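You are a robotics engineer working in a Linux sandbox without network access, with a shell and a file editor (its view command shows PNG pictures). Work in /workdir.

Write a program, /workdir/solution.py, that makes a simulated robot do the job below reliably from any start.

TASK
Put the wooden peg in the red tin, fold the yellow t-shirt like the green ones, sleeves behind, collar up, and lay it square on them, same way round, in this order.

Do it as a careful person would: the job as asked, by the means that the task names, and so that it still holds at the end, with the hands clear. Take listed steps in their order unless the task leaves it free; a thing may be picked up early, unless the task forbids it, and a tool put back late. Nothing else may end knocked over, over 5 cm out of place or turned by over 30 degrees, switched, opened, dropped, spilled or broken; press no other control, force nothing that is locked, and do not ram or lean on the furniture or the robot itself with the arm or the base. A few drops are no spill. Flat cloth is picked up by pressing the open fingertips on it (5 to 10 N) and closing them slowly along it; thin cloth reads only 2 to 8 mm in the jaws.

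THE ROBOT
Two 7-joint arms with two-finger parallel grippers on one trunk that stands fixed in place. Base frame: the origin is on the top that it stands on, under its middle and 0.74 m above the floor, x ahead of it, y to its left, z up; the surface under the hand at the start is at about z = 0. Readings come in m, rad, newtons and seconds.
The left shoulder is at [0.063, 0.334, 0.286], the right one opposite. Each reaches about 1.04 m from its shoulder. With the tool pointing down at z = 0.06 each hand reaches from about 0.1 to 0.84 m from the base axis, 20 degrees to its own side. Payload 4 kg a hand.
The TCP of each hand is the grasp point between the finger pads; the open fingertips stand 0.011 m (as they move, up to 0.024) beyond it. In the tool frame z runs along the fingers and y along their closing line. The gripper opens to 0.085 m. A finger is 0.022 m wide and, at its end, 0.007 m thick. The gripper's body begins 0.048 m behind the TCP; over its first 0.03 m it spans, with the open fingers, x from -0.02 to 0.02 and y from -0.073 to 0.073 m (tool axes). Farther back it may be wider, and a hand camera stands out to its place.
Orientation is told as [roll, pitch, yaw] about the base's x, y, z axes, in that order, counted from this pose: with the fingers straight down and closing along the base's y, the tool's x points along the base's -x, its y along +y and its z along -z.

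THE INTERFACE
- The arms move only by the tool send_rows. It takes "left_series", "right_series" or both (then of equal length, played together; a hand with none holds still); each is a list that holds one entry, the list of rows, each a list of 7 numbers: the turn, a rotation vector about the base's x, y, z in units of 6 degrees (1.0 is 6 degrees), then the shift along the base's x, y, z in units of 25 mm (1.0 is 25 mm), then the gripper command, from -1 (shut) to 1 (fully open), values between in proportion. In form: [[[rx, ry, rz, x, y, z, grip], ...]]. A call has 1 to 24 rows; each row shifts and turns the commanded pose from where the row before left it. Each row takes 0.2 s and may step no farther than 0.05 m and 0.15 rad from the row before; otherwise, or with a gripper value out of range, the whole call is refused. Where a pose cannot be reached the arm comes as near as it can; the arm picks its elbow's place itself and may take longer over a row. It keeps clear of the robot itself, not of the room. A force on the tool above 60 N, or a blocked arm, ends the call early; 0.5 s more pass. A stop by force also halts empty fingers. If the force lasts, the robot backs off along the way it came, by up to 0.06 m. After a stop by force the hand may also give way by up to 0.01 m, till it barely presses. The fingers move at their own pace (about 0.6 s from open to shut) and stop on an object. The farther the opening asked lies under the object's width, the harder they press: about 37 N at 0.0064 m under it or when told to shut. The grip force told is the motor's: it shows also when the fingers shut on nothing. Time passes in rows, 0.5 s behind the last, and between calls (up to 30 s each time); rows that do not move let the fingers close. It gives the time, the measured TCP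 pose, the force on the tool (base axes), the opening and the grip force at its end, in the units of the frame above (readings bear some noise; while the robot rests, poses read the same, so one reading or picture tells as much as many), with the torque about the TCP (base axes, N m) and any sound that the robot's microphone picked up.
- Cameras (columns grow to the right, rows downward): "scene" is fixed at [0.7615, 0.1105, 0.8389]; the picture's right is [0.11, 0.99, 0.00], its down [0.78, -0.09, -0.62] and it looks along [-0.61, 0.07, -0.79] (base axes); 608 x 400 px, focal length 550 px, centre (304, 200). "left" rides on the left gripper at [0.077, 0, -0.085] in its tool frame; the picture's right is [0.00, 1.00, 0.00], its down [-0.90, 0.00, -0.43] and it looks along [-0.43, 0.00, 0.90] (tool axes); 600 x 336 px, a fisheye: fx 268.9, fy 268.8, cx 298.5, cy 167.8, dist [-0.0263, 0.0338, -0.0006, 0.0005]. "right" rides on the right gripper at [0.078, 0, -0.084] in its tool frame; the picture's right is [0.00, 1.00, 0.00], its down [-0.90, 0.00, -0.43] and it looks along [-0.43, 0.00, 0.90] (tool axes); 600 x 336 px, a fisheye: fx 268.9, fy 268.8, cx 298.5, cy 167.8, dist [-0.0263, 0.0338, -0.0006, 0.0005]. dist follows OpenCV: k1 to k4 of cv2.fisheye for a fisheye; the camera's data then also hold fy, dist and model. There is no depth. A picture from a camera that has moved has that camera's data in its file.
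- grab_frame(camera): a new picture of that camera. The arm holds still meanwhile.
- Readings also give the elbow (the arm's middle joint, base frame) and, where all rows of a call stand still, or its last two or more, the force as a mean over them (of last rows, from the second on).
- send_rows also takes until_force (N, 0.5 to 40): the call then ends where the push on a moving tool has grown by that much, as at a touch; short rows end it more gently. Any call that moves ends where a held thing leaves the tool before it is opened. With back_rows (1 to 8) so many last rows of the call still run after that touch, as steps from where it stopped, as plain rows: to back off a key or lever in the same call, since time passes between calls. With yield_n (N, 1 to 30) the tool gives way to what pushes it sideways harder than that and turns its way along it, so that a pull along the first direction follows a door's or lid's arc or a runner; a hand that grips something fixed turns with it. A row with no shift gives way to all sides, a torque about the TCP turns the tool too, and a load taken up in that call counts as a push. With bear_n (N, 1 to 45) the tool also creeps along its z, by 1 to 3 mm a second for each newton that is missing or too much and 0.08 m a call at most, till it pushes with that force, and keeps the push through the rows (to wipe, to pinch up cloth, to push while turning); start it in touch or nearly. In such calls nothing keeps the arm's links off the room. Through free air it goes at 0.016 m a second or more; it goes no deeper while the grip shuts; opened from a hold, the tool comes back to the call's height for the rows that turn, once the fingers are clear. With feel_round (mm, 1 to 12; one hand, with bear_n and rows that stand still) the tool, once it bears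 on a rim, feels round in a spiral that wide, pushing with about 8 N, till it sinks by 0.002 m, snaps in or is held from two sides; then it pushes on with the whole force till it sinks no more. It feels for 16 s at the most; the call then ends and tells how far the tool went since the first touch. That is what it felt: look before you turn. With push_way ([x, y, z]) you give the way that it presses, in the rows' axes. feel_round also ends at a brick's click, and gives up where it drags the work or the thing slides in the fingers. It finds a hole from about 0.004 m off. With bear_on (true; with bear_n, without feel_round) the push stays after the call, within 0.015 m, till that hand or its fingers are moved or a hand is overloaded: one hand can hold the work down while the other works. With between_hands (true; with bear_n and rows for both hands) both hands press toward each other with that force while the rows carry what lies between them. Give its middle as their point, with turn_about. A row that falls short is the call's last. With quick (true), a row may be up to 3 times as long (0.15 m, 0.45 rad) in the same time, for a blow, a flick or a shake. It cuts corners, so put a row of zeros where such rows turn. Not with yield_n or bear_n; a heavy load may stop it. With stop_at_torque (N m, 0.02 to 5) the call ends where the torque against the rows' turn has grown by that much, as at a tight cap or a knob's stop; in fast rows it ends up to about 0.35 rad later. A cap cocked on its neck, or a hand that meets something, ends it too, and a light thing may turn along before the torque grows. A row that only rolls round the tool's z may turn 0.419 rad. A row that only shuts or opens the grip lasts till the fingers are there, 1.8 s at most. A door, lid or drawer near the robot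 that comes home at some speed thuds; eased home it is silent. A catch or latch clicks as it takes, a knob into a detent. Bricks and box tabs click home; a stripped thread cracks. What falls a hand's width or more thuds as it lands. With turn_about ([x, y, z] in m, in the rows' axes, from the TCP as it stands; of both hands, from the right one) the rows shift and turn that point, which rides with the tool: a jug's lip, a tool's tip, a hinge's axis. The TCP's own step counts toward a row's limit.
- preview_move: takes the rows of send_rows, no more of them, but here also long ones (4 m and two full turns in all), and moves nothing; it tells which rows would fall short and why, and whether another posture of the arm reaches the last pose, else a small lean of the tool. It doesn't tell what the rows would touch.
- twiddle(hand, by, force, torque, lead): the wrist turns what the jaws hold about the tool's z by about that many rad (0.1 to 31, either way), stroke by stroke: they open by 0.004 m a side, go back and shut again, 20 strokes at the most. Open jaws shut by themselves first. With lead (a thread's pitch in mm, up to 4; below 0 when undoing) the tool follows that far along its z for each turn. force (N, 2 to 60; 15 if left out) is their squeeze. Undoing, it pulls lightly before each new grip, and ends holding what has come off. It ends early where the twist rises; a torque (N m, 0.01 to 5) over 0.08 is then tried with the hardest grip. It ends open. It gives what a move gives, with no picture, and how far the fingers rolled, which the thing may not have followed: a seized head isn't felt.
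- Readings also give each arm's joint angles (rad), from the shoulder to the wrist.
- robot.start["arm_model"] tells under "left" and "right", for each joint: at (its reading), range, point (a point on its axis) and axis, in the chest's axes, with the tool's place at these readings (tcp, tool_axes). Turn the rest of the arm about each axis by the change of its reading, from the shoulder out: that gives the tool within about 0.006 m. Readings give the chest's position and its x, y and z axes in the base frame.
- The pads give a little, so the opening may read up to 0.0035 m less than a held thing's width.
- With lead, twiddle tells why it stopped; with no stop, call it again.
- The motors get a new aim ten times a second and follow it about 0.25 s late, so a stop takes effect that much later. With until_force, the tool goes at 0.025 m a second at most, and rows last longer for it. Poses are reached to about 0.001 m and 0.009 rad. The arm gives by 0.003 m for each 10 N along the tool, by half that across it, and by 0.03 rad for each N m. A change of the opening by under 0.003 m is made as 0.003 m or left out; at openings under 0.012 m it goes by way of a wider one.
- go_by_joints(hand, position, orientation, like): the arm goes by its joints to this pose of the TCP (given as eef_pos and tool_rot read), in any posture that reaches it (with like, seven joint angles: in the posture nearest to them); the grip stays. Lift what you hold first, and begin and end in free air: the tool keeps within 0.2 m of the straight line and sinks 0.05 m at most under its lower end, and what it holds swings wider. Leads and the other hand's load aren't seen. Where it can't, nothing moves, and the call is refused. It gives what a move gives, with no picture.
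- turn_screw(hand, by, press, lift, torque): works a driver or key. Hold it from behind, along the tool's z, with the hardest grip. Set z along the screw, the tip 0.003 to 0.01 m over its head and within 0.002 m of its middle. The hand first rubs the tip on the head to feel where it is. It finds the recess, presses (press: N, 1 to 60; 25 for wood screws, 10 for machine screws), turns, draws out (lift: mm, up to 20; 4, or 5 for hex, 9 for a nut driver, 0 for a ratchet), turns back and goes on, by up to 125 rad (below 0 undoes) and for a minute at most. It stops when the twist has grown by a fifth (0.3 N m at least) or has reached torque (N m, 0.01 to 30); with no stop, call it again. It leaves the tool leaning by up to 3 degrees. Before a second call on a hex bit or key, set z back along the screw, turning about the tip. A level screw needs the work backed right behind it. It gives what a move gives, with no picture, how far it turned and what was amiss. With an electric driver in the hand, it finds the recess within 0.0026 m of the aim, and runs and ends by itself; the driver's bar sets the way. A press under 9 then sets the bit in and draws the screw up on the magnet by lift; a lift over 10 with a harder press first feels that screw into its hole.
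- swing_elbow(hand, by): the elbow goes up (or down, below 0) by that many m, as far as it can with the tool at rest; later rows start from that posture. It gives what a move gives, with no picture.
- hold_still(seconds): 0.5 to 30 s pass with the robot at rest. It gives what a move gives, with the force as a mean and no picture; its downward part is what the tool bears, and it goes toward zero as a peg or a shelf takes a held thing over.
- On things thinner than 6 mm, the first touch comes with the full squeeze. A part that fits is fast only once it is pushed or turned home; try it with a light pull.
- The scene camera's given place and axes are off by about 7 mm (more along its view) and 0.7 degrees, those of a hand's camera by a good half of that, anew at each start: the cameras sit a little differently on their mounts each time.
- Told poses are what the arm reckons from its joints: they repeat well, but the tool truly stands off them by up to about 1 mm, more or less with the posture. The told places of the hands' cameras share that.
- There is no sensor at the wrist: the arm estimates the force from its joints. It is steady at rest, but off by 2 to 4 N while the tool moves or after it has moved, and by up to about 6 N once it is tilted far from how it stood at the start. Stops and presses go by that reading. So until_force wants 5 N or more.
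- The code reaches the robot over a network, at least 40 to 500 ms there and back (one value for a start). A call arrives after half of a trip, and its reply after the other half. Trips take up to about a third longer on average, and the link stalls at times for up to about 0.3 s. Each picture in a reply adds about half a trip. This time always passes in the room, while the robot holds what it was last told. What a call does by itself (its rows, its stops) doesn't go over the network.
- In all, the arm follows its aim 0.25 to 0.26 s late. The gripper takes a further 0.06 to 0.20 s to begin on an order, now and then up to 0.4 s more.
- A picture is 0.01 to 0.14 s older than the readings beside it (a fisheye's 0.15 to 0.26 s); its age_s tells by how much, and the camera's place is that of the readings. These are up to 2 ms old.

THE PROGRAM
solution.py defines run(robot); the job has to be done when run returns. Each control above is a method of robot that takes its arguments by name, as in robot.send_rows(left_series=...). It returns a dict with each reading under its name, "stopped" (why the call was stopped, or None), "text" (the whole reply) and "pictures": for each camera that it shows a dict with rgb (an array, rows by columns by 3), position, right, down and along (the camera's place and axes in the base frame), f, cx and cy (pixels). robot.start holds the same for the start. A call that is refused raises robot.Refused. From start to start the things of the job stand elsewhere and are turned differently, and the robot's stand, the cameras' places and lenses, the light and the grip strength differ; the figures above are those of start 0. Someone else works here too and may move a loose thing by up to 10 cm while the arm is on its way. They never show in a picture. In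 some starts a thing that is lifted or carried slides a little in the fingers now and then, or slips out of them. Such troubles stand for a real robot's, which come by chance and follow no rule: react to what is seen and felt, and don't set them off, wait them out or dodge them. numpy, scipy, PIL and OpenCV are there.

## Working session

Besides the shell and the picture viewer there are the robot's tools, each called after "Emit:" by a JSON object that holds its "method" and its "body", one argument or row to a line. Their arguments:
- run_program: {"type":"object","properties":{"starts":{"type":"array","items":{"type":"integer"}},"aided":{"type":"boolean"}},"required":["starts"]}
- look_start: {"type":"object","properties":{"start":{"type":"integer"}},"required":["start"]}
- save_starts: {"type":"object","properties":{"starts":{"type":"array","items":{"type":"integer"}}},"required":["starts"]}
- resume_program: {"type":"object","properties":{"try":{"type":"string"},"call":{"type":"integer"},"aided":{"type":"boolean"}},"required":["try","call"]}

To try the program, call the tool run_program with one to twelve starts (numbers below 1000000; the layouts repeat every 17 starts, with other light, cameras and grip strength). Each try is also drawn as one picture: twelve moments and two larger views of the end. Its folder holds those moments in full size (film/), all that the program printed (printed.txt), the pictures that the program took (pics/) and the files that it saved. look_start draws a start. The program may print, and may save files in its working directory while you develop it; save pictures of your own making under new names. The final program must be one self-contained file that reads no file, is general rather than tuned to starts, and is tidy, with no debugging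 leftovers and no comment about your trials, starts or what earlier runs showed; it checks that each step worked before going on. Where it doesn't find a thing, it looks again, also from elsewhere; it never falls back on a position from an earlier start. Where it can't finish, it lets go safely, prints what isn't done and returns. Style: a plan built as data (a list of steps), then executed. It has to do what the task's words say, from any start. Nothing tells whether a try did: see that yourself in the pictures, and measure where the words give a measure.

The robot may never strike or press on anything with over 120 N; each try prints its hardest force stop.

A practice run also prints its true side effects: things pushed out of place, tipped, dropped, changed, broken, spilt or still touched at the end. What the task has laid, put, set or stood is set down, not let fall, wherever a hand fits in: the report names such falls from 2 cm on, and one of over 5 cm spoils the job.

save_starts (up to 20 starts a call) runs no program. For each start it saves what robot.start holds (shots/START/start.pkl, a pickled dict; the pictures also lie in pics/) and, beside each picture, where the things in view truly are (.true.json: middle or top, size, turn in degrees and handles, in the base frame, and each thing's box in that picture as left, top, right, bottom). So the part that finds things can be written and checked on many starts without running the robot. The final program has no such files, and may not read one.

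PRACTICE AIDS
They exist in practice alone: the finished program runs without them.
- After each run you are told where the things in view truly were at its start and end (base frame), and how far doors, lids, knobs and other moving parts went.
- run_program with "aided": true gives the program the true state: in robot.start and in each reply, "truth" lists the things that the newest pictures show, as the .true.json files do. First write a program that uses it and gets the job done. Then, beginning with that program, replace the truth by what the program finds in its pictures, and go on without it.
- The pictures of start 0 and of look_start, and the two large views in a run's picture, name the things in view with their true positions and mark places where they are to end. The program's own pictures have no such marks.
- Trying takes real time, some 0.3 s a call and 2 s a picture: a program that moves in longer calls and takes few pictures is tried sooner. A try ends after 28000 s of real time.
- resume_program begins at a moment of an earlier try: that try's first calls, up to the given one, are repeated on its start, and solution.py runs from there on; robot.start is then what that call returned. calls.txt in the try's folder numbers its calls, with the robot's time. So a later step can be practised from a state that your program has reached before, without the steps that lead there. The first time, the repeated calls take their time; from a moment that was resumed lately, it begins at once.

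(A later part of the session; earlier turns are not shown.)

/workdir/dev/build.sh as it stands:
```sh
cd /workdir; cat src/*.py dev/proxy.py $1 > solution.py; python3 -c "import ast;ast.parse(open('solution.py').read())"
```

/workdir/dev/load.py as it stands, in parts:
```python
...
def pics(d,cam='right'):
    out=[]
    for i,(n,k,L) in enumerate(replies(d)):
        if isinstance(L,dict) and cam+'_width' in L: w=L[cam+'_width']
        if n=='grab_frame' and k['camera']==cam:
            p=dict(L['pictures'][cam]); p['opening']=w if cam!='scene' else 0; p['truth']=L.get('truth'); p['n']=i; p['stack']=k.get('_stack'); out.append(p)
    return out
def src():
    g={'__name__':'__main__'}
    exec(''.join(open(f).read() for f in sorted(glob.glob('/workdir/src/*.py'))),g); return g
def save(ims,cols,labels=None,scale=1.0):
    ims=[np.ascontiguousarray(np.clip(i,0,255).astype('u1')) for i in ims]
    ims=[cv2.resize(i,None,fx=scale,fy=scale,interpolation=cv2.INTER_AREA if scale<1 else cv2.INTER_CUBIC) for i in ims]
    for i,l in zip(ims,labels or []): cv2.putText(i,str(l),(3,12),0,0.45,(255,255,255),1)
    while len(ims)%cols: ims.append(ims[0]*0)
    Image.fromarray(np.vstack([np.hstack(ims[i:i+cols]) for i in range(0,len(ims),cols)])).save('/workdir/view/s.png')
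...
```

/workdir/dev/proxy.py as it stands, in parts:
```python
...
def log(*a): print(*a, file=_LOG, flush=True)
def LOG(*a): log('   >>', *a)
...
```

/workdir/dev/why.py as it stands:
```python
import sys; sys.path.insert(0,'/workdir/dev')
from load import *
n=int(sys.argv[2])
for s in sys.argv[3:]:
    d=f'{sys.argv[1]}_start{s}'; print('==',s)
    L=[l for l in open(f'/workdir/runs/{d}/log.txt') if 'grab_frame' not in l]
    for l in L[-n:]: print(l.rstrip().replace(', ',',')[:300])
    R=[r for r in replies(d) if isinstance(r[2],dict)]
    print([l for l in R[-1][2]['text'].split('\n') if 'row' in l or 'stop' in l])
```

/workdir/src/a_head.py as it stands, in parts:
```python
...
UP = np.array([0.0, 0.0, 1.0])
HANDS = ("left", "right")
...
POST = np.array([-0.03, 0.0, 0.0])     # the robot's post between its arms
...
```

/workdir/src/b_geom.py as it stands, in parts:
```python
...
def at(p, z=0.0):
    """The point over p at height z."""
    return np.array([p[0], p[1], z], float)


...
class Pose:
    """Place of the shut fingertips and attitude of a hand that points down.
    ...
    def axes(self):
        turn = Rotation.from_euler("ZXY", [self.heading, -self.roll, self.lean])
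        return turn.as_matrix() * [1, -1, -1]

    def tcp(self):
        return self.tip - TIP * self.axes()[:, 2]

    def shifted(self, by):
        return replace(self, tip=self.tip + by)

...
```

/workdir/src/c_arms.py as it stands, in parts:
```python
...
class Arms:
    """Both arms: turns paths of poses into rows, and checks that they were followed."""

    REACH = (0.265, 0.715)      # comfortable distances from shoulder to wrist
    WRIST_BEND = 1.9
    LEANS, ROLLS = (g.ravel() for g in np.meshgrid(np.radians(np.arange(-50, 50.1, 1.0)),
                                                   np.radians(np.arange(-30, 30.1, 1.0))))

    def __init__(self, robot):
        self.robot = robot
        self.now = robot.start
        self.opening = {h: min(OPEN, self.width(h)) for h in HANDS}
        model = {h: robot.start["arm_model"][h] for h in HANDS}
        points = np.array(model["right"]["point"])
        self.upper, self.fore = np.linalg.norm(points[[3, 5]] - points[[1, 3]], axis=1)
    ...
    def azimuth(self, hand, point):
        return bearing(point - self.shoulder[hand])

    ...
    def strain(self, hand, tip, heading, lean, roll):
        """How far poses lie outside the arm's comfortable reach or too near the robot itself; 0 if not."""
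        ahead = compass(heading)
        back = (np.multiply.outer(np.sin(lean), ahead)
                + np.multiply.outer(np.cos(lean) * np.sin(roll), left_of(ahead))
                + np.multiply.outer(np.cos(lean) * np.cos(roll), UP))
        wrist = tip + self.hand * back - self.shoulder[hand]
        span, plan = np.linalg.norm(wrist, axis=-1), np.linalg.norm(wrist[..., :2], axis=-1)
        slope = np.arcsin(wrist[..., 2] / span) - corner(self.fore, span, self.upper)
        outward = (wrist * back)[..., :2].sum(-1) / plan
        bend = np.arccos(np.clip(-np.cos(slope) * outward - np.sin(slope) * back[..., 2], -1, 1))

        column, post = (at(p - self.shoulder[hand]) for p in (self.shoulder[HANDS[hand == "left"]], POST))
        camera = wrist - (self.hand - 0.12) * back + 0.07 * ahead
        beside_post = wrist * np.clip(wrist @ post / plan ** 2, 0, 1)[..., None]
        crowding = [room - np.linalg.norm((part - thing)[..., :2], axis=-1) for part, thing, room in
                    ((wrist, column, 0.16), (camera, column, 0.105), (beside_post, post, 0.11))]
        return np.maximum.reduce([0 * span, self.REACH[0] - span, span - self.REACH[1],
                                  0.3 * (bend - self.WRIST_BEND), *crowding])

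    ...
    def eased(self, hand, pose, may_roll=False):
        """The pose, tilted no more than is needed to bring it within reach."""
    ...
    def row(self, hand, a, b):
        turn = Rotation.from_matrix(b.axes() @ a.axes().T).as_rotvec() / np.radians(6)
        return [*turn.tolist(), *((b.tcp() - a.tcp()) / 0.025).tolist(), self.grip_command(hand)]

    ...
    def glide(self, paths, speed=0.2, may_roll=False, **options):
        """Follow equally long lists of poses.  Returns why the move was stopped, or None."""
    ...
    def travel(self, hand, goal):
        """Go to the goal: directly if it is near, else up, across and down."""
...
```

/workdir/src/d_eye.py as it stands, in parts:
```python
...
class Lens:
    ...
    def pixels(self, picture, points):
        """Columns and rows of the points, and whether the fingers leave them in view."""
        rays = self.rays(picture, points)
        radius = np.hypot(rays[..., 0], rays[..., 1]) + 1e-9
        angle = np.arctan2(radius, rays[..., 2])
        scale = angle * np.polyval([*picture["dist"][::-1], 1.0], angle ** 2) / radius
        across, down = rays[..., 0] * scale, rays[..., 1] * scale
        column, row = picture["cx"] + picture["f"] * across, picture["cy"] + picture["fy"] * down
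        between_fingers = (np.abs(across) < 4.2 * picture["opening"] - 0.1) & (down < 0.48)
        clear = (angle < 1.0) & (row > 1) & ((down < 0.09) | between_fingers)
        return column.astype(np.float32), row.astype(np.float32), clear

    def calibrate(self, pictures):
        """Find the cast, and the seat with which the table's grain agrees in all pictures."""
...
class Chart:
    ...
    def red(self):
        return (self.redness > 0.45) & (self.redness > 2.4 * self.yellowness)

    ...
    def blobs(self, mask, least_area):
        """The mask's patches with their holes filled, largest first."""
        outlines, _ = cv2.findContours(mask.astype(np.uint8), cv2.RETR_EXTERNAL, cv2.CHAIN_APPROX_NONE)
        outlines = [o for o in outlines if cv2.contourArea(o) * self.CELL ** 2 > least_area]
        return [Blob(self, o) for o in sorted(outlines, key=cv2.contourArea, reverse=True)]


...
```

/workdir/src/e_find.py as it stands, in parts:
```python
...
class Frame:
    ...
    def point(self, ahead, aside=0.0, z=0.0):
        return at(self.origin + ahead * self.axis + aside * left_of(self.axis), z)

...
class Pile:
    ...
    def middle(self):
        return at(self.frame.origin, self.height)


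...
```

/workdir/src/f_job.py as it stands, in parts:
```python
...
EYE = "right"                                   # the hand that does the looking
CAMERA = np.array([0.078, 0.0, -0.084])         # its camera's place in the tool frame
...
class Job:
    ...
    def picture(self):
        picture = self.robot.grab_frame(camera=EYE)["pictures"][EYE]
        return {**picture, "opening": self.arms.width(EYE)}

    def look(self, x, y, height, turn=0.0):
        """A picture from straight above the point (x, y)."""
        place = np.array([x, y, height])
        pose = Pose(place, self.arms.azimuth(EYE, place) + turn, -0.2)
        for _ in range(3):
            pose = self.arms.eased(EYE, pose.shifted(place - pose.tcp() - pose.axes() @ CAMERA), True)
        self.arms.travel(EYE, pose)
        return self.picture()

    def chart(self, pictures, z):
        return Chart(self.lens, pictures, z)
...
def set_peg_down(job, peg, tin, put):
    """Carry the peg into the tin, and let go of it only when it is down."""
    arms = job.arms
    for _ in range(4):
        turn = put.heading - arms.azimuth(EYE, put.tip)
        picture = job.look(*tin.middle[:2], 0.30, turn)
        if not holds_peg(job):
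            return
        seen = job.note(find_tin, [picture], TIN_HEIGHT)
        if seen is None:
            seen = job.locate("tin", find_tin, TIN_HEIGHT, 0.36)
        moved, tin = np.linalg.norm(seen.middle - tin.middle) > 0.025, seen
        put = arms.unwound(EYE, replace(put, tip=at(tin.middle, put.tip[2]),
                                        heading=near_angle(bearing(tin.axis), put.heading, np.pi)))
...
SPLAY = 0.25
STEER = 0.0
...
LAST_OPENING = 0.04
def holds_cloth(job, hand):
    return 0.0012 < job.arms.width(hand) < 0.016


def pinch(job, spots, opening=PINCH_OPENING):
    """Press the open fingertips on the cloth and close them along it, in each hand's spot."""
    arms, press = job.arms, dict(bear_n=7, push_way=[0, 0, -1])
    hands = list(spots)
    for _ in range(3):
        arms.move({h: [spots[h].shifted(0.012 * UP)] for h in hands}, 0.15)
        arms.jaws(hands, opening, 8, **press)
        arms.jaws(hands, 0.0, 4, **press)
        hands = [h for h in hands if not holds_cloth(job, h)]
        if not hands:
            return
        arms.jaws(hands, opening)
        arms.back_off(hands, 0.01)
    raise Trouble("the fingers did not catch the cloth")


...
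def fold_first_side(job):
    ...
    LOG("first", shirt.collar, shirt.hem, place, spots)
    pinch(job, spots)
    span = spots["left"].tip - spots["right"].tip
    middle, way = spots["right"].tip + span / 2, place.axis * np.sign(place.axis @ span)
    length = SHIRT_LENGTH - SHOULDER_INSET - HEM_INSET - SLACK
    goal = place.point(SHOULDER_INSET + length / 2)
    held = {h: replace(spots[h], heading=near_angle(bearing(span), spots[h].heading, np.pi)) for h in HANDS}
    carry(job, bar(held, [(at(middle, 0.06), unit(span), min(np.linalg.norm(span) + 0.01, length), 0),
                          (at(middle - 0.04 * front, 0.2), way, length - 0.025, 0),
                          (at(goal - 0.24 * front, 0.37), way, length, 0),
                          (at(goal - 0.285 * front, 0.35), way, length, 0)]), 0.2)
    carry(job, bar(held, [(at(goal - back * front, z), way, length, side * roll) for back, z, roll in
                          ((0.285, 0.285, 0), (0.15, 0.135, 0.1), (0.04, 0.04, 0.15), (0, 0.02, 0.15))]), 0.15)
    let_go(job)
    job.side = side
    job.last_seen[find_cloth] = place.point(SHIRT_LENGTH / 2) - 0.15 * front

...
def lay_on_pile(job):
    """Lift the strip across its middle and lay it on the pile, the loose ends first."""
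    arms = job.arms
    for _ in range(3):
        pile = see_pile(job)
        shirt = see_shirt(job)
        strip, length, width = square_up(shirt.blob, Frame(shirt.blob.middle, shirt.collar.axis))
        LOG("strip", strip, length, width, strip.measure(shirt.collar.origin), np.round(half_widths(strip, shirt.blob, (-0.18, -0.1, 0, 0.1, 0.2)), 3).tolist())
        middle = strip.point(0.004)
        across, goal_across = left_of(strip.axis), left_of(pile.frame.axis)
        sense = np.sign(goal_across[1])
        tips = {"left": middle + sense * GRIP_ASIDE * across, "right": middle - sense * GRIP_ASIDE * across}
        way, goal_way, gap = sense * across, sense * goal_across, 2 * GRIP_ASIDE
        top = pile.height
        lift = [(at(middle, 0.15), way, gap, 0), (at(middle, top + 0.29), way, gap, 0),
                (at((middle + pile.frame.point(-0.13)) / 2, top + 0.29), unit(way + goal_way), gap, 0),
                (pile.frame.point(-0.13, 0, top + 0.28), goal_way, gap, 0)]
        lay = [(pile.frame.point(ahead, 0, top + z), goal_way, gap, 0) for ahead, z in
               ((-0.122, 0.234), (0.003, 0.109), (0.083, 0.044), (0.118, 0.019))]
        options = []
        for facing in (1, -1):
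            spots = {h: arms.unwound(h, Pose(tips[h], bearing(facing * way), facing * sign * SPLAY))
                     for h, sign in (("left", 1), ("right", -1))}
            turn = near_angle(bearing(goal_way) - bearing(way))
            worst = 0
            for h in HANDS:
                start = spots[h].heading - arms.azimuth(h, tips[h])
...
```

```bash
cd /workdir; python3 - <<'E'
p='src/c_arms.py'; s=open(p).read()
a=s.index('        column, post = ('); b=s.index('        return np.maximum.reduce')
s=s[:a]+'''        other, post = (at(p - self.shoulder[hand]) for p in (self.shoulder[HANDS[hand == "left"]], POST))
        palm = wrist - (self.hand - 0.12) * back
        camera, beside_post = palm + 0.07 * ahead, wrist * np.clip(wrist @ post / plan ** 2, 0, 1)[..., None]
        crowding = [room - np.linalg.norm((part - thing)[..., :2], axis=-1) for part, thing, room in
                    ((wrist, other, 0.16), (palm, other, 0.135), (camera, other, 0.105),
                     (palm, 0, 0.14), (camera, 0, 0.105), (beside_post, post, 0.11))]
'''+s[b:]
s=s.replace('np.arange(-30, 30.1, 1.0)','np.arange(-36, 36.1, 1.0)')
open(p,'w').write(s)

p='src/d_eye.py'; s=open(p).read()
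s=s.replace('''        between_fingers = (np.abs(across) < 4.2 * picture["opening"] - 0.1) & (down < 0.48)
        clear = (angle < 1.0) & (row > 1) & ((down < 0.09) | between_fingers)
''','''        off_finger = np.abs(across) - 4.2 * picture["opening"]
        lowest = np.select([off_finger < -0.1, off_finger > 0.17], [0.48, 0.27], 0.09 + 0.8 * picture["opening"])
        clear = (angle < 1.0) & (row > 1) & (down < lowest)
''')
open(p,'w').write(s)

p='src/f_job.py'; s=open(p).read()
a=s.index('        pose = Pose(place, self.arms.azimuth'); b=s.index('        return self.picture()\n\n    def chart')
s=s[:a]+'''        for change in (0, 0.3, -0.3, 0.6, -0.6, 1.0, -1.0, 0):
            pose = Pose(place, self.arms.azimuth(EYE, place) + turn + change, -0.2)
            for _ in range(4):
                pose = self.arms.eased(EYE, pose.shifted(place - pose.tcp() - pose.axes() @ CAMERA), True)
            if (np.linalg.norm(place - pose.tcp() - pose.axes() @ CAMERA) < 0.015
                    and self.arms.strain(EYE, pose.tip, pose.heading, pose.lean, pose.roll) < 0.002):
                break
        self.arms.travel(EYE, pose)
'''+s[b:]
s=s.replace('job.look(*tin.middle[:2], 0.30, turn)','job.look(*tin.middle[:2], 0.33, turn)')
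s=s.replace('''        hands = [h for h in hands if not holds_cloth(job, h)]
''','''        arms.glide({h: [spots[h].shifted(0.025 * UP)] for h in hands}, 0.06)
        hands = [h for h in hands if not holds_cloth(job, h)]
''')
s=s.replace('''(at(middle - 0.04 * front, 0.2), way, length - 0.025, 0),''','''(at(goal + ((middle - goal) @ front - 0.07) * front, 0.2), way, length - 0.025, 0),''')
s=s.replace('middle = strip.point(0.004)','middle = strip.point(-0.002)').replace('(0.083, 0.044), (0.118, 0.019)','(0.078, 0.044), (0.111, 0.019)').replace('(0.003, 0.109)','(0.0, 0.109)')
open(p,'w').write(s)
E
cat > dev/v2.py <<'E'

def variant(robot):
    import os; k = int(os.getcwd().split('start')[-1]) if 'start' in os.getcwd() else 0
    v = dict(zip('GRIP_ASIDE SPLAY STEER LAST_OPENING'.split(), [(0.06,0.25,0,0.04),(0.06,0.25,0.25,0.04),(0.07,0.2,0,0.04),(0.06,0.25,0,0.05),(0.05,0.35,0,0.04),(0.07,0.2,0,0.05)][k % 6]))
    v['SLACK'] = 0.009 if (k // 6) % 2 else 0.002
    globals().update(v); LOG('variant', k, v)
E
sh dev/build.sh dev/v2.py; python3 dev/fake.py 17;python3 dev/fake.py 23 2>&1 | tail -1; grep -v grab /tmp/fk/log.txt | sed -n '22,40p' | cut -c1-150
```

```text
Done.
Done.
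27 travel<look<set_peg_down t=10.9 real=11  | r [0.158, 0.184, 0.323] w=0.015 g=0.1 Fz=0.0 j=[0.0, 0.0, 0.0, 0.0, 0.0, 0.0, -0.4]
28 GBJ swing<travel<look t=10.9 real=11  r [0.049, 0.199, 0.324] like [1.5, 0.5, 0.0, 1.2, 0.0, 1.5, 1.3] got [1.5, 0.5, 0.0, 1.2, 0.0, 1.5, 1.3] w 0.
29 GBJ swing<travel<look t=10.9 real=11  r [0.049, 0.199, 0.232] like [1.5, 0.5, 0.0, 1.4, 0.0, 1.2, 1.3] got [1.5, 0.5, 0.0, 1.4, 0.0, 1.2, 1.3] w 0.
31 travel<set_peg_down<put_peg_in_tin t=12.4 real=11  | r [0.001, 0.216, 0.098] w=0.015 g=0.1 Fz=0.0 j=[0.0, 0.0, 0.0, 0.0, 0.0, 0.0, 1.5]
   >> peg end None 0.05225085728957027
34 set_peg_down<put_peg_in_tin t=13.3 real=12  | r [0.001, 0.216, 0.083] w=0.015 g=0.1 Fz=0.0 j=[0.0, 0.0, 0.0, 0.0, 0.0, 0.0, 1.5]
35 set_peg_down<put_peg_in_tin t=14.6 real=12  | r [0.001, 0.216, 0.032] w=0.015 g=0.1 Fz=0.0 j=[0.0, 0.0, 0.0, 0.0, 0.0, 0.0, 1.5]
36 jaws<set_peg_down<put_peg_in_tin t=15.5 real=12  | r [0.001, 0.216, 0.032] w=0.032 g=0.1 Fz=0.0 j=[0.0, 0.0, 0.0, 0.0, 0.0, 0.0, 1.5]
37 back_off<set_peg_down<put_peg_in_tin t=16.8 real=12  | r [0.01, 0.211, 0.13] w=0.032 g=0.1 Fz=0.0 j=[0.0, 0.0, 0.0, 0.0, 0.0, 0.0, 1.5]
38 jaws<put_peg_in_tin t=17.7 real=12  | r [0.01, 0.211, 0.13] w=0.085 g=0.1 Fz=0.0 j=[0.0, 0.0, 0.0, 0.0, 0.0, 0.0, 1.5]
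39 travel<look<locate t=19.4 real=12  | r [0.01, 0.211, 0.323] w=0.085 g=0.1 Fz=0.0 j=[0.0, 0.0, 0.0, 0.0, 0.0, 0.0, 1.5]
40 GBJ swing<travel<look t=19.4 real=12  r [-0.033, 0.155, 0.249] like [1.5, 0.4, 0.0, 1.6, 0.0, 1.1, 0.2] got [1.5, 0.4, 0.0, 1.6, 0.0, 1.1, 0.2] w 0
42 GBJ swing<travel<look t=19.4 real=12  r [-0.033, 0.155, 0.249] like [1.5, 0.4, 0.0, 1.6, 0.0, 1.1, 0.2] got [1.5, 0.4, 0.0, 1.6, 0.0, 1.1, 0.2] w 0
   >> tin [-0.0098  0.2194  0.04  ] 3.089009906824919 0.1446446666793145 0.08683001761093642 peg [-0.009  0.22   0.012] 0.0 0.10399999999999998
44 GBJ swing<travel<look t=19.4 real=12  r [0.326, 0.263, 0.352] like [1.2, 0.7, 0.0, 0.7, 0.0, 1.8, -0.0] got [1.2, 0.7, 0.0, 0.7, 0.0, 1.8, -0.0] w 
   >> pile [0.3495 0.3258 0.04  ] 0.01799883137476046 0.21501569633474465 0.19871164678437117
46 GBJ swing<travel<look t=19.4 real=12  r [0.253, -0.129, 0.452] like [1.0, -0.2, 0.0, 1.6, 0.0, 1.7, -1.0] got [1.0, -0.2, 0.0, 1.6, 0.0, 1.7, -1.0]
48 GBJ swing<travel<reach_for t=19.4 real=12  r [0.365, -0.289, 0.324] like [0.1, -0.0, 0.0, 1.8, 0.0, 1.3, 1.1] got [0.1, -0.0, 0.0, 1.8, 0.0, 1.3, 1
49 GBJ swing<travel<reach_for t=19.4 real=13  r [0.365, -0.289, 0.154] like [0.1, 0.2, 0.0, 2.2, 0.0, 0.7, 1.1] got [0.1, 0.2, 0.0, 2.2, 0.0, 0.7, 1.1
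```

Emit:
{"method": "run_program", "body": {
  "starts": [60,61,62,63,64,65,66,67,70,71,74,75],
  "aided": true
}}

```text
start 60: the program ran to its end; ended at 335 s after 117 calls; force stops 0; side effects: none; picture: runs/009_start60/film.png
truly, at the start (base frame, m): wooden peg middle [0.234, 0.288, 0.008], turned 171.0 degrees; tin top [0.371, 0.335, 0.004], turned 47.0 degrees; yellow gardening t-shirt middle [0.191, -0.09, 0.011], its own corners (two of the hem, then the upper outer ends) [[0.455, -0.071, 0.004], [0.175, 0.137, 0.002], [0.124, 0.013, 0.001], [0.176, -0.258, 0.019]], the middle of its top edge [0.034, -0.161, 0.002], 62% lying open; red tin middle [0.371, 0.335, 0.02], turned 47.0 degrees; folded green t-shirt middle [0.553, 0.199, 0.031], turned 48.0 degrees; folded green t-shirt middle [0.552, 0.194, 0.01], turned 45.0 degrees; leaflet middle [0.609, 0.65, 0.133], turned 45.0 degrees; case roof middle [0.707, 0.439, 0.045], turned 45.0 degrees
truly, at the end (base frame, m): wooden peg middle [0.372, 0.336, 0.012], turned 137.0 degrees; tin top [0.371, 0.335, 0.004], turned 47.0 degrees; yellow gardening t-shirt middle [0.555, 0.191, 0.056], its own corners (two of the hem, then the upper outer ends) [[0.414, 0.213, 0.046], [0.527, 0.308, 0.051], [0.502, 0.22, 0.059], [0.523, 0.236, 0.047]], the middle of its top edge [0.474, 0.27, 0.043], 28% lying open; folded green t-shirt middle [0.553, 0.199, 0.031], turned 48.0 degrees; folded green t-shirt middle [0.552, 0.194, 0.01], turned 45.0 degrees; red tin middle [0.371, 0.335, 0.02], turned 47.0 degrees; pothos cutting middle [0.781, 0.308, 0.052], turned 45.0 degrees
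Done.

start 61: the program ran to its end; ended at 292 s after 113 calls; force stops 0; side effects: none; picture: runs/009_start61/film.png
truly, at the start (base frame, m): wooden peg middle [0.262, 0.241, 0.008], turned -86.0 degrees; tin top [0.404, 0.341, 0.004], turned 39.0 degrees; yellow gardening t-shirt middle [0.192, -0.092, 0.011], its own corners (two of the hem, then the upper outer ends) [[0.446, -0.018, 0.004], [0.129, 0.127, 0.002], [0.105, -0.005, 0.001], [0.213, -0.259, 0.019]], the middle of its top edge [0.054, -0.194, 0.002], 62% lying open; red tin middle [0.404, 0.341, 0.02], turned 39.0 degrees; leaflet middle [0.644, 0.614, 0.133], turned 45.0 degrees; folded green t-shirt middle [0.573, 0.142, 0.031], turned 46.0 degrees; folded green t-shirt middle [0.572, 0.137, 0.01], turned 43.0 degrees; case roof middle [0.742, 0.403, 0.045], turned 45.0 degrees
truly, at the end (base frame, m): wooden peg middle [0.406, 0.343, 0.012], turned -51.0 degrees; tin top [0.405, 0.341, 0.004], turned 39.0 degrees; yellow gardening t-shirt middle [0.587, 0.138, 0.055], its own corners (two of the hem, then the upper outer ends) [[0.443, 0.139, 0.044], [0.553, 0.259, 0.053], [0.524, 0.155, 0.059], [0.557, 0.173, 0.05]], the middle of its top edge [0.517, 0.232, 0.049], 29% lying open; folded green t-shirt middle [0.573, 0.142, 0.031], turned 46.0 degrees; folded green t-shirt middle [0.572, 0.137, 0.01], turned 43.0 degrees; red tin middle [0.405, 0.341, 0.02], turned 39.0 degrees
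Done.

start 62: the program ran to its end; ended at 97 s after 39 calls; force stops 0; side effects: gt peg is still touched; picture: runs/009_start62/film.png
truly, at the start (base frame, m): wooden peg middle [0.251, 0.223, 0.008], turned -113.0 degrees; tin top [0.381, 0.392, 0.004], turned 6.0 degrees; yellow gardening t-shirt middle [0.211, -0.104, 0.011], its own corners (two of the hem, then the upper outer ends) [[0.472, -0.063, 0.004], [0.176, 0.121, 0.002], [0.135, -0.006, 0.001], [0.21, -0.273, 0.019]], the middle of its top edge [0.06, -0.188, 0.002], 62% lying open; folded green t-shirt middle [0.534, 0.174, 0.031], turned 44.0 degrees; folded green t-shirt middle [0.535, 0.17, 0.01], turned 42.0 degrees; leaflet middle [0.609, 0.65, 0.133], turned 45.0 degrees; red tin middle [0.381, 0.392, 0.02], turned 6.0 degrees; case roof middle [0.707, 0.439, 0.045], turned 45.0 degrees
truly, at the end (base frame, m): wooden peg middle [0.346, 0.459, 0.272], turned 178.0 degrees; tin top [0.381, 0.392, 0.004], turned 6.0 degrees; yellow gardening t-shirt middle [0.211, -0.104, 0.011], its own corners (two of the hem, then the upper outer ends) [[0.472, -0.063, 0.004], [0.176, 0.121, 0.002], [0.135, -0.006, 0.001], [0.21, -0.273, 0.019]], the middle of its top edge [0.06, -0.188, 0.002], 62% lying open; red tin middle [0.381, 0.392, 0.02], turned 6.0 degrees; leaflet middle [0.609, 0.65, 0.133], turned 45.0 degrees; folded green t-shirt middle [0.534, 0.174, 0.031], turned 44.0 degrees; folded green t-shirt middle [0.535, 0.17, 0.01], turned 42.0 degrees
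Stopped: a move ended early: the right hand fell short.  Not done: put the peg in the tin; fold the t-shirt's first side behind; fold its second side behind; fold it in half and lay it on the pile

start 63: the program ran to its end; ended at 281 s after 116 calls; force stops 0; side effects: none; picture: runs/009_start63/film.png
truly, at the start (base frame, m): wooden peg middle [0.248, 0.255, 0.008], turned -51.0 degrees; tin top [0.405, 0.381, 0.004], turned 39.0 degrees; yellow gardening t-shirt middle [0.19, -0.06, 0.011], its own corners (two of the hem, then the upper outer ends) [[0.443, 0.017, 0.004], [0.124, 0.158, 0.002], [0.102, 0.026, 0.001], [0.213, -0.227, 0.019]], the middle of its top edge [0.053, -0.164, 0.002], 62% lying open; red tin middle [0.405, 0.381, 0.02], turned 39.0 degrees; folded green t-shirt middle [0.534, 0.173, 0.031], turned 45.0 degrees; leaflet middle [0.609, 0.65, 0.133], turned 45.0 degrees; folded green t-shirt middle [0.534, 0.169, 0.01], turned 43.0 degrees; case roof middle [0.707, 0.439, 0.045], turned 45.0 degrees
truly, at the end (base frame, m): wooden peg middle [0.405, 0.379, 0.012], turned -50.0 degrees; tin top [0.401, 0.377, 0.004], turned 39.0 degrees; yellow gardening t-shirt middle [0.544, 0.166, 0.055], its own corners (two of the hem, then the upper outer ends) [[0.419, 0.202, 0.046], [0.512, 0.287, 0.058], [0.489, 0.194, 0.061], [0.503, 0.207, 0.047]], the middle of its top edge [0.464, 0.256, 0.045], 29% lying open; folded green t-shirt middle [0.534, 0.173, 0.031], turned 45.0 degrees; folded green t-shirt middle [0.534, 0.169, 0.01], turned 43.0 degrees; red tin middle [0.401, 0.377, 0.02], turned 39.0 degrees
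Done.

start 64: the program ran to its end; ended at 281 s after 113 calls; force stops 0; side effects: none; picture: runs/009_start64/film.png
truly, at the start (base frame, m): wooden peg middle [0.167, 0.266, 0.008], turned 91.0 degrees; tin top [0.34, 0.381, 0.004], turned 38.0 degrees; yellow gardening t-shirt middle [0.198, -0.066, 0.011], its own corners (two of the hem, then the upper outer ends) [[0.457, -0.012, 0.004], [0.152, 0.156, 0.002], [0.118, 0.027, 0.001], [0.206, -0.235, 0.019]], the middle of its top edge [0.052, -0.158, 0.002], 62% lying open; red tin middle [0.34, 0.381, 0.02], turned 38.0 degrees; leaflet middle [0.609, 0.65, 0.133], turned 45.0 degrees; folded green t-shirt middle [0.519, 0.15, 0.031], turned 46.0 degrees; folded green t-shirt middle [0.519, 0.146, 0.01], turned 43.0 degrees; case roof middle [0.707, 0.438, 0.045], turned 45.0 degrees; pothos cutting middle [0.781, 0.308, 0.052], turned 45.0 degrees
truly, at the end (base frame, m): wooden peg middle [0.34, 0.382, 0.012], turned 128.0 degrees; tin top [0.341, 0.382, 0.004], turned 38.0 degrees; yellow gardening t-shirt middle [0.534, 0.147, 0.058], its own corners (two of the hem, then the upper outer ends) [[0.437, 0.162, 0.05], [0.504, 0.282, 0.05], [0.481, 0.175, 0.055], [0.495, 0.175, 0.053]], the middle of its top edge [0.464, 0.241, 0.043], 27% lying open; folded green t-shirt middle [0.519, 0.15, 0.031], turned 46.0 degrees; folded green t-shirt middle [0.519, 0.146, 0.01], turned 43.0 degrees
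Done.

start 65: the program ran to its end; ended at 119 s after 49 calls; force stops 0; side effects: none; picture: runs/009_start65/film.png
truly, at the start (base frame, m): wooden peg middle [0.26, 0.233, 0.008], turned 117.0 degrees; tin top [0.351, 0.3, 0.004], turned 14.0 degrees; yellow gardening t-shirt middle [0.216, -0.11, 0.011], its own corners (two of the hem, then the upper outer ends) [[0.476, -0.06, 0.004], [0.173, 0.114, 0.002], [0.137, -0.015, 0.001], [0.221, -0.279, 0.019]], the middle of its top edge [0.069, -0.199, 0.002], 62% lying open; leaflet middle [0.609, 0.579, 0.133], turned 45.0 degrees; case roof middle [0.707, 0.368, 0.045], turned 45.0 degrees; red tin middle [0.351, 0.3, 0.02], turned 14.0 degrees; folded green t-shirt middle [0.529, 0.109, 0.031], turned 46.0 degrees; folded green t-shirt middle [0.529, 0.104, 0.01], turned 44.0 degrees; pothos cutting middle [0.781, 0.237, 0.052], turned 45.0 degrees; mint cutting middle [0.859, 0.315, 0.056], turned 45.0 degrees
truly, at the end (base frame, m): wooden peg middle [0.076, 0.091, 0.008], turned -122.0 degrees; tin top [0.351, 0.3, 0.004], turned 14.0 degrees; yellow gardening t-shirt middle [0.216, -0.11, 0.011], its own corners (two of the hem, then the upper outer ends) [[0.476, -0.06, 0.004], [0.173, 0.114, 0.002], [0.137, -0.015, 0.001], [0.221, -0.279, 0.019]], the middle of its top edge [0.069, -0.199, 0.002], 62% lying open
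Stopped: a move ended early: stopped (right hand): the held thing left the tool; the commanded pose is now the measured one.  Not done: put the peg in the tin; fold the t-shirt's first side behind; fold its second side behind; fold it in half and lay it on the pile

start 66: the program ran to its end; ended at 325 s after 140 calls; force stops 0; side effects: none; picture: runs/009_start66/film.png
truly, at the start (base frame, m): wooden peg middle [0.163, 0.245, 0.008], turned -58.0 degrees; tin top [0.411, 0.342, 0.004], turned 47.0 degrees; yellow gardening t-shirt middle [0.217, -0.1, 0.011], its own corners (two of the hem, then the upper outer ends) [[0.479, -0.133, 0.004], [0.246, 0.126, 0.002], [0.171, 0.015, 0.001], [0.17, -0.262, 0.019]], the middle of its top edge [0.049, -0.139, 0.002], 62% lying open; red tin middle [0.411, 0.342, 0.02], turned 47.0 degrees; leaflet middle [0.644, 0.614, 0.133], turned 45.0 degrees; folded green t-shirt middle [0.564, 0.137, 0.031], turned 50.0 degrees; folded green t-shirt middle [0.559, 0.133, 0.01], turned 47.0 degrees; case roof middle [0.742, 0.403, 0.045], turned 45.0 degrees
truly, at the end (base frame, m): wooden peg middle [0.409, 0.339, 0.012], turned -45.0 degrees; tin top [0.408, 0.338, 0.004], turned 47.0 degrees; yellow gardening t-shirt middle [0.57, 0.129, 0.055], its own corners (two of the hem, then the upper outer ends) [[0.442, 0.159, 0.046], [0.535, 0.272, 0.053], [0.513, 0.146, 0.061], [0.543, 0.172, 0.05]], the middle of its top edge [0.479, 0.202, 0.043], 28% lying open; folded green t-shirt middle [0.564, 0.137, 0.031], turned 50.0 degrees; folded green t-shirt middle [0.559, 0.133, 0.01], turned 47.0 degrees; red tin middle [0.408, 0.338, 0.02], turned 47.0 degrees
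Done.

start 67: the program ran to its end; ended at 291 s after 122 calls; force stops 0; side effects: none; picture: runs/009_start67/film.png
truly, at the start (base frame, m): wooden peg middle [0.278, 0.133, 0.008], turned 107.0 degrees; tin top [0.286, 0.332, 0.004], turned 43.0 degrees; yellow gardening t-shirt middle [0.243, -0.131, 0.011], its own corners (two of the hem, then the upper outer ends) [[0.503, -0.087, 0.004], [0.205, 0.093, 0.002], [0.166, -0.035, 0.001], [0.244, -0.3, 0.019]], the middle of its top edge [0.093, -0.217, 0.002], 62% lying open; folded green t-shirt middle [0.545, 0.113, 0.031], turned 48.0 degrees; folded green t-shirt middle [0.543, 0.108, 0.01], turned 45.0 degrees; red tin middle [0.286, 0.332, 0.02], turned 43.0 degrees
truly, at the end (base frame, m): wooden peg middle [0.284, 0.331, 0.012], turned 134.0 degrees; tin top [0.286, 0.332, 0.004], turned 43.0 degrees; yellow gardening t-shirt middle [0.555, 0.103, 0.058], its own corners (two of the hem, then the upper outer ends) [[0.44, 0.132, 0.047], [0.524, 0.222, 0.071], [0.499, 0.115, 0.067], [0.55, 0.157, 0.047]], the middle of its top edge [0.465, 0.178, 0.049], 26% lying open; folded green t-shirt middle [0.545, 0.113, 0.031], turned 48.0 degrees; folded green t-shirt middle [0.543, 0.108, 0.01], turned 45.0 degrees
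Done.

start 70: the program ran to its end; ended at 297 s after 117 calls; force stops 0; side effects: none; picture: runs/009_start70/film.png
truly, at the start (base frame, m): wooden peg middle [0.279, 0.239, 0.008], turned 105.0 degrees; tin top [0.363, 0.405, 0.004], turned 50.0 degrees; yellow gardening t-shirt middle [0.204, -0.094, 0.011], its own corners (two of the hem, then the upper outer ends) [[0.468, -0.081, 0.004], [0.192, 0.133, 0.002], [0.138, 0.01, 0.001], [0.185, -0.262, 0.019]], the middle of its top edge [0.045, -0.163, 0.002], 62% lying open; leaflet middle [0.609, 0.65, 0.133], turned 45.0 degrees; red tin middle [0.363, 0.405, 0.02], turned 50.0 degrees; case roof middle [0.707, 0.438, 0.045], turned 45.0 degrees; folded green t-shirt middle [0.537, 0.174, 0.031], turned 46.0 degrees; folded green t-shirt middle [0.536, 0.169, 0.01], turned 44.0 degrees; pothos cutting middle [0.781, 0.308, 0.052], turned 45.0 degrees; mint cutting middle [0.859, 0.385, 0.056], turned 45.0 degrees
truly, at the end (base frame, m): wooden peg middle [0.362, 0.406, 0.012], turned 140.0 degrees; tin top [0.362, 0.404, 0.004], turned 50.0 degrees; yellow gardening t-shirt middle [0.546, 0.182, 0.055], its own corners (two of the hem, then the upper outer ends) [[0.401, 0.186, 0.051], [0.537, 0.283, 0.043], [0.502, 0.269, 0.058], [0.514, 0.223, 0.052]], the middle of its top edge [0.454, 0.256, 0.042], 29% lying open; folded green t-shirt middle [0.537, 0.174, 0.031], turned 46.0 degrees; folded green t-shirt middle [0.536, 0.169, 0.01], turned 44.0 degrees
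Done.

start 71: the program ran to its end; ended at 99 s after 40 calls; force stops 0; side effects: gt peg is still touched; picture: runs/009_start71/film.png
truly, at the start (base frame, m): wooden peg middle [0.239, 0.291, 0.008], turned -147.0 degrees; tin top [0.329, 0.403, 0.004], turned 41.0 degrees; yellow gardening t-shirt middle [0.221, -0.095, 0.011], its own corners (two of the hem, then the upper outer ends) [[0.483, -0.058, 0.004], [0.19, 0.131, 0.002], [0.147, 0.004, 0.001], [0.218, -0.264, 0.019]], the middle of its top edge [0.07, -0.177, 0.002], 62% lying open; folded green t-shirt middle [0.496, 0.148, 0.031], turned 47.0 degrees; folded green t-shirt middle [0.495, 0.143, 0.01], turned 44.0 degrees; red tin middle [0.329, 0.403, 0.02], turned 41.0 degrees; leaflet middle [0.609, 0.65, 0.133], turned 45.0 degrees; case roof middle [0.707, 0.438, 0.045], turned 45.0 degrees
truly, at the end (base frame, m): wooden peg middle [0.301, 0.369, 0.247], turned -123.0 degrees; tin top [0.329, 0.403, 0.004], turned 41.0 degrees; yellow gardening t-shirt middle [0.221, -0.095, 0.011], its own corners (two of the hem, then the upper outer ends) [[0.483, -0.058, 0.004], [0.19, 0.131, 0.002], [0.147, 0.004, 0.001], [0.218, -0.264, 0.019]], the middle of its top edge [0.07, -0.177, 0.002], 62% lying open; red tin middle [0.329, 0.403, 0.02], turned 41.0 degrees; folded green t-shirt middle [0.496, 0.148, 0.031], turned 47.0 degrees; folded green t-shirt middle [0.495, 0.143, 0.01], turned 44.0 degrees
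Stopped: a move ended early: the right hand fell short.  Not done: put the peg in the tin; fold the t-shirt's first side behind; fold its second side behind; fold it in half and lay it on the pile

start 74: the program ran to its end; ended at 291 s after 114 calls; force stops 0; side effects: none; picture: runs/009_start74/film.png
truly, at the start (base frame, m): wooden peg middle [0.161, 0.187, 0.008], turned -120.0 degrees; tin top [0.005, 0.218, 0.004], turned 87.0 degrees; yellow gardening t-shirt middle [0.311, -0.14, 0.011], its own corners (two of the hem, then the upper outer ends) [[0.476, 0.067, 0.004], [0.133, 0.002, 0.002], [0.19, -0.12, 0.001], [0.426, -0.264, 0.019]], the middle of its top edge [0.258, -0.304, 0.002], 62% lying open; folded green t-shirt middle [0.351, 0.319, 0.031], turned 89.0 degrees; folded green t-shirt middle [0.353, 0.317, 0.01], turned 87.0 degrees; pothos cutting middle [0.435, 0.57, 0.052], turned 90.0 degrees; case roof middle [0.29, 0.61, 0.045], turned 90.0 degrees; mint cutting middle [0.435, 0.68, 0.056], turned 90.0 degrees
truly, at the end (base frame, m): wooden peg middle [0.001, 0.222, 0.012], turned -4.0 degrees; tin top [0.005, 0.218, 0.004], turned 87.0 degrees; yellow gardening t-shirt middle [0.36, 0.323, 0.056], its own corners (two of the hem, then the upper outer ends) [[0.249, 0.255, 0.046], [0.259, 0.419, 0.042], [0.306, 0.303, 0.061], [0.31, 0.333, 0.051]], the middle of its top edge [0.246, 0.331, 0.043], 28% lying open; folded green t-shirt middle [0.351, 0.319, 0.031], turned 89.0 degrees; folded green t-shirt middle [0.353, 0.317, 0.01], turned 87.0 degrees
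Done.

start 75: the program ran to its end; ended at 343 s after 137 calls; force stops 0; side effects: none; picture: runs/009_start75/film.png
truly, at the start (base frame, m): wooden peg middle [0.247, 0.271, 0.008], turned 140.0 degrees; tin top [0.365, 0.349, 0.004], turned 48.0 degrees; yellow gardening t-shirt middle [0.194, -0.088, 0.011], its own corners (two of the hem, then the upper outer ends) [[0.459, -0.072, 0.004], [0.181, 0.14, 0.002], [0.129, 0.016, 0.001], [0.178, -0.256, 0.019]], the middle of its top edge [0.037, -0.157, 0.002], 62% lying open; red tin middle [0.365, 0.349, 0.02], turned 48.0 degrees; leaflet middle [0.644, 0.615, 0.133], turned 45.0 degrees; folded green t-shirt middle [0.569, 0.145, 0.031], turned 47.0 degrees; folded green t-shirt middle [0.568, 0.14, 0.01], turned 44.0 degrees; case roof middle [0.742, 0.403, 0.045], turned 45.0 degrees
truly, at the end (base frame, m): wooden peg middle [0.365, 0.353, 0.012], turned 138.0 degrees; tin top [0.365, 0.349, 0.004], turned 48.0 degrees; yellow gardening t-shirt middle [0.58, 0.135, 0.055], its own corners (two of the hem, then the upper outer ends) [[0.459, 0.159, 0.048], [0.537, 0.231, 0.061], [0.522, 0.16, 0.055], [0.543, 0.166, 0.048]], the middle of its top edge [0.5, 0.224, 0.043], 29% lying open; folded green t-shirt middle [0.569, 0.145, 0.031], turned 47.0 degrees; folded green t-shirt middle [0.568, 0.14, 0.01], turned 44.0 degrees; red tin middle [0.365, 0.349, 0.02], turned 48.0 degrees
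Done.
```

```bash
cd /workdir; python3 dev/why.py 009 6 62 71 65 | sed 's/like.*got//' | cut -c1-220; grep -c REFUSED runs/009*/log.txt | grep -v ":0"
cat > dev/res.py <<'E'
import sys; sys.path.insert(0,'/workdir/dev')
from load import *
import re
G=src()
def lens(d,P):
    import os
    f=f'/workdir/runs/{d}/lens.pkl'; L=G['Lens']()
    if os.path.exists(f): L.mount,L.cast=pickle.load(open(f,'rb'))
    else: L.calibrate(P[:5]); pickle.dump((L.mount,L.cast),open(f,'wb'))
    return L
def crop(L,p,z,o,ax,size=(0.17,0.17),px=0.001):
    a,b=np.meshgrid(np.arange(-size[0],size[0],px),np.arange(-size[1],size[1],px),indexing='ij')
    pts=G['at'](o,z)+a[...,None]*ax+b[...,None]*G['left_of'](ax)
    c,r,ok=L.pixels(p,pts); return cv2.remap(p['rgb'],c,r,cv2.INTER_CUBIC)
def one(d):
    P=pics(d); L=lens(d,P); log=open(f'/workdir/runs/{d}/log.txt').read()
    m=re.findall(r'>> pile \[(.*?)\] (\S+)',log)
    if not m or 'result' not in log: return None
    o=np.array(m[-1][0].split(),float); ax=G['compass'](np.radians(float(m[-1][1])))
    im=crop(L,P[-1],0.052,o,ax).copy()
    cv2.rectangle(im,(170-107,170-120),(170+107,170+124),(255,0,255),1)
    v=re.search(r'variant \d+ (.*)',log); v=' '.join(re.findall(r': ([-\d.]+)',v.group(1))) if v else ''
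    return im,d[9:]+': '+v,re.findall(r'>> result (.*)',log)[-1]
if __name__=='__main__':
    from multiprocessing import Pool
    ds=sorted(x.split('/')[-1] for a in sys.argv[1:] for x in glob.glob(f'/workdir/runs/{a}*'))
    R=[r for r in Pool(4).map(one,ds) if r]
    for r in R: print(r[1],r[2].replace(', ',','))
    save([r[0] for r in R],min(len(R),4 if len(R)!=9 else 3),[r[1] for r in R])
E
python3 dev/res.py 009
```

```text
== 62
31 GBJ swing<travel<look t=82.5 real=148  r [0.39,0.337,0.228]  [1.0,1.0,-0.1,0.5,-0.1,1.4,0.6] w 0.016
33 travel<look<locate t=84.4 real=153  | r [0.389,0.334,0.323] w=0.016 g=44.6 Fz=-0.7 j=[1.0,0.9,-0.1,0.5,-0.1,1.4,0.6]
34 GBJ swing<travel<look t=87.2 real=156  r [0.359,0.339,0.26]  [1.1,1.0,-0.1,0.5,0.1,1.4,-0.0] w 0.016
36 GBJ swing<travel<look t=94.1 real=166  r [0.333,0.464,0.287]  [1.2,1.0,-0.3,0.5,0.5,1.1,-1.8] w 0.016
38 go_by_joints ['swing','travel','set_peg_down'] REFUSED it found no way there; nothing moved
39 swing<travel<set_peg_down t=96.7 real=173  | r [0.342,0.449,0.292] w=0.016 g=44.4 Fz=-1.1 j=[1.2,1.2,-0.4,0.0,0.4,1.4,-1.3]
['right hand out of reach, approached as far as the arm can: row 4 (row 4: joint 4 at its end (1 is at the shoulder); short by 0.003 m and 0.052 rad)']
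== 71
33 GBJ swing<travel<look t=89.9 real=169  r [0.379,0.382,0.321]  [1.1,0.9,0.2,0.5,-0.4,1.3,1.4] w 0.0161
34 GBJ swing<travel<look t=91.0 real=172  r [0.38,0.384,0.23]  [1.1,1.0,0.0,0.5,-0.3,1.3,1.3] w 0.0161
36 travel<look<locate t=92.5 real=176  | r [0.378,0.382,0.32] w=0.0161 g=34.9 Fz=-2.6 j=[1.1,0.9,0.0,0.5,-0.3,1.3,1.3]
37 GBJ swing<travel<look t=97.3 real=184  r [0.306,0.348,0.261]  [1.2,1.0,-0.2,0.5,0.2,1.5,-0.0] w 0.0161
39 go_by_joints ['swing','travel','look'] REFUSED it found no way there; nothing moved
40 swing<travel<look t=99.2 real=188  | r [0.301,0.366,0.266] w=0.0161 g=35.1 Fz=-0.9 j=[1.2,1.2,-0.1,0.0,0.1,1.8,-0.2]
['right hand out of reach, approached as far as the arm can: row 3 (row 3: joint 4 at its end (1 is at the shoulder); short by 0.009 m and 0.087 rad)']
== 65
39 GBJ swing<travel<look t=95.8 real=170  r [0.425,0.159,0.431]  [1.0,0.7,0.0,0.5,0.1,1.8,-0.6] w 0.0161
41 GBJ swing<travel<look t=100.3 real=177  r [0.233,0.162,0.402]  [1.1,0.4,-0.1,1.1,-0.1,1.5,0.6] w 0.0161
43 GBJ swing<travel<look t=103.2 real=183  r [0.336,0.286,0.322]  [1.2,0.8,0.1,0.6,-0.1,1.5,0.0] w 0.0161
45 GBJ swing<travel<look t=107.9 real=191  r [0.495,-0.16,0.452]  [0.2,0.3,-0.1,1.0,-0.2,1.7,1.2] w 0.0161
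47 GBJ swing<travel<look t=110.9 real=197  r [0.32,-0.432,0.452]  [-0.5,-0.1,0.1,1.5,-0.2,1.7,1.6] w 0.0161
49 GBJ swing<travel<look t=118.7 real=209 STOP stopped (right hand): the held thing left the tool; the commanded pose is now the measured one r [0.067,0.108,0.36]  [1.4,0.2,-0.0,1.5,-0.1,1.2,-0.6] w 0.0
['stopped (right hand): the held thing left the tool; the commanded pose is now the measured one']
runs/009_start62/log.txt:1
runs/009_start71/log.txt:1
60: 0.06 0.25 0 0.04 0.002 [-0.118  0.126 -0.124  0.111] [[0.123,0.1],[0.119,0.11],[0.113,0.109],[0.104,0.099],[0.097,0.092]]
61: 0.06 0.25 0.25 0.04 0.002 [-0.112  0.129 -0.116  0.122] [[0.104,0.12],[0.114,0.119],[0.107,0.117],[0.1,0.112],[0.098,0.1]]
63: 0.06 0.25 0 0.05 0.002 [-0.119  0.131 -0.117  0.113] [[0.115,0.109],[0.114,0.113],[0.109,0.112],[0.101,0.105],[0.097,0.096]]
64: 0.05 0.35 0 0.04 0.002 [-0.114  0.127 -0.107  0.127] [[0.087,0.123],[0.105,0.125],[0.096,0.118],[0.093,0.109],[0.091,0.093]]
66: 0.06 0.25 0 0.04 0.009 [-0.117  0.128 -0.119  0.115] [[0.115,0.112],[0.115,0.11],[0.112,0.104],[0.105,0.097],[0.097,0.096]]
67: 0.06 0.25 0.25 0.04 0.009 [-0.116  0.126 -0.112  0.109] [[0.104,0.105],[0.111,0.107],[0.105,0.103],[0.1,0.099],[0.092,0.091]]
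70: 0.05 0.35 0 0.04 0.009 [-0.125  0.125 -0.119  0.124] [[0.118,0.117],[0.113,0.123],[0.101,0.122],[0.092,0.109],[0.085,0.087]]
74: 0.07 0.2 0 0.04 0.002 [-0.117  0.127 -0.115  0.127] [[0.11,0.119],[0.113,0.123],[0.107,0.115],[0.101,0.108],[0.097,0.1]]
75: 0.06 0.25 0 0.05 0.002 [-0.113  0.132 -0.121  0.115] [[0.109,0.106],[0.119,0.114],[0.111,0.112],[0.104,0.107],[0.097,0.1]]
```

View /workdir/view/s.png

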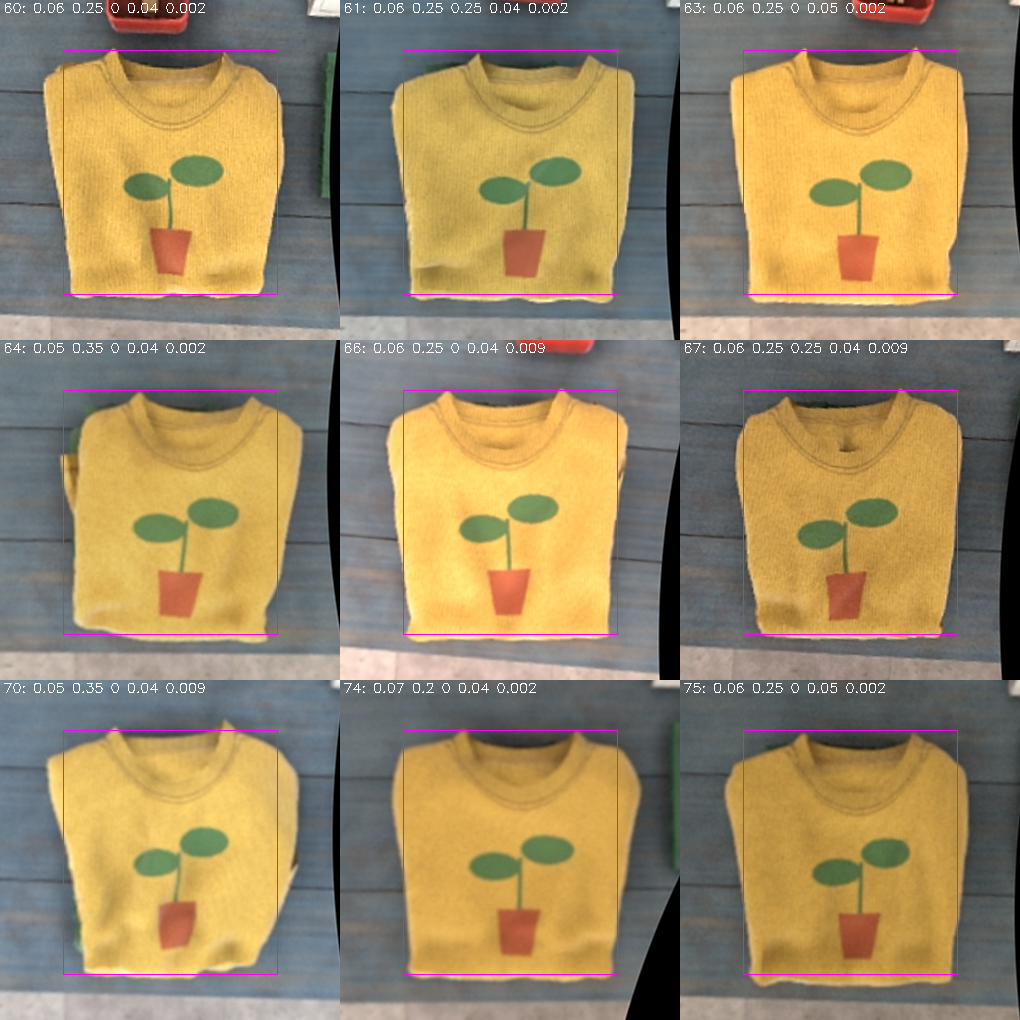

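```bash
cd /workdir; python3 - <<'E'
import sys; sys.path.insert(0,'dev')
from res import *
ims=[]
for s in (62,71,65):
    d=f'009_start{s}'; P=pics(d); L=lens(d,P)
    for p in [p for p in P if p['opening']<0.03][:2]:
        c=G['Chart'](L,[p],0.04); bl=c.blobs(G['morph'](c.red(),cv2.MORPH_CLOSE,5),0.003)
        print(s,[(b.whole,round(b.fullness,2),round(b.length,3),round(b.width,3)) for b in bl])
        im=p['rgb'].copy(); col,row,ok=L.pixels(p,c.points); e=ok&~G['morph'](ok,cv2.MORPH_ERODE,3)&(row<335)&(col>0)&(col<599); im[row[e].astype(int),col[e].astype(int)]=(0,255,0)
        ims.append(im)
save(ims,2,scale=0.8)
E
```

```text
62 [(True, np.float64(0.67), np.float64(0.144), np.float64(0.09))]
62 [(True, np.float64(0.65), np.float64(0.144), np.float64(0.089))]
71 [(False, np.float64(0.94), np.float64(0.143), np.float64(0.089))]
71 [(True, np.float64(0.73), np.float64(0.143), np.float64(0.089))]
65 [(True, np.float64(0.76), np.float64(0.143), np.float64(0.088))]
65 [(True, np.float64(0.78), np.float64(0.144), np.float64(0.089))]
```

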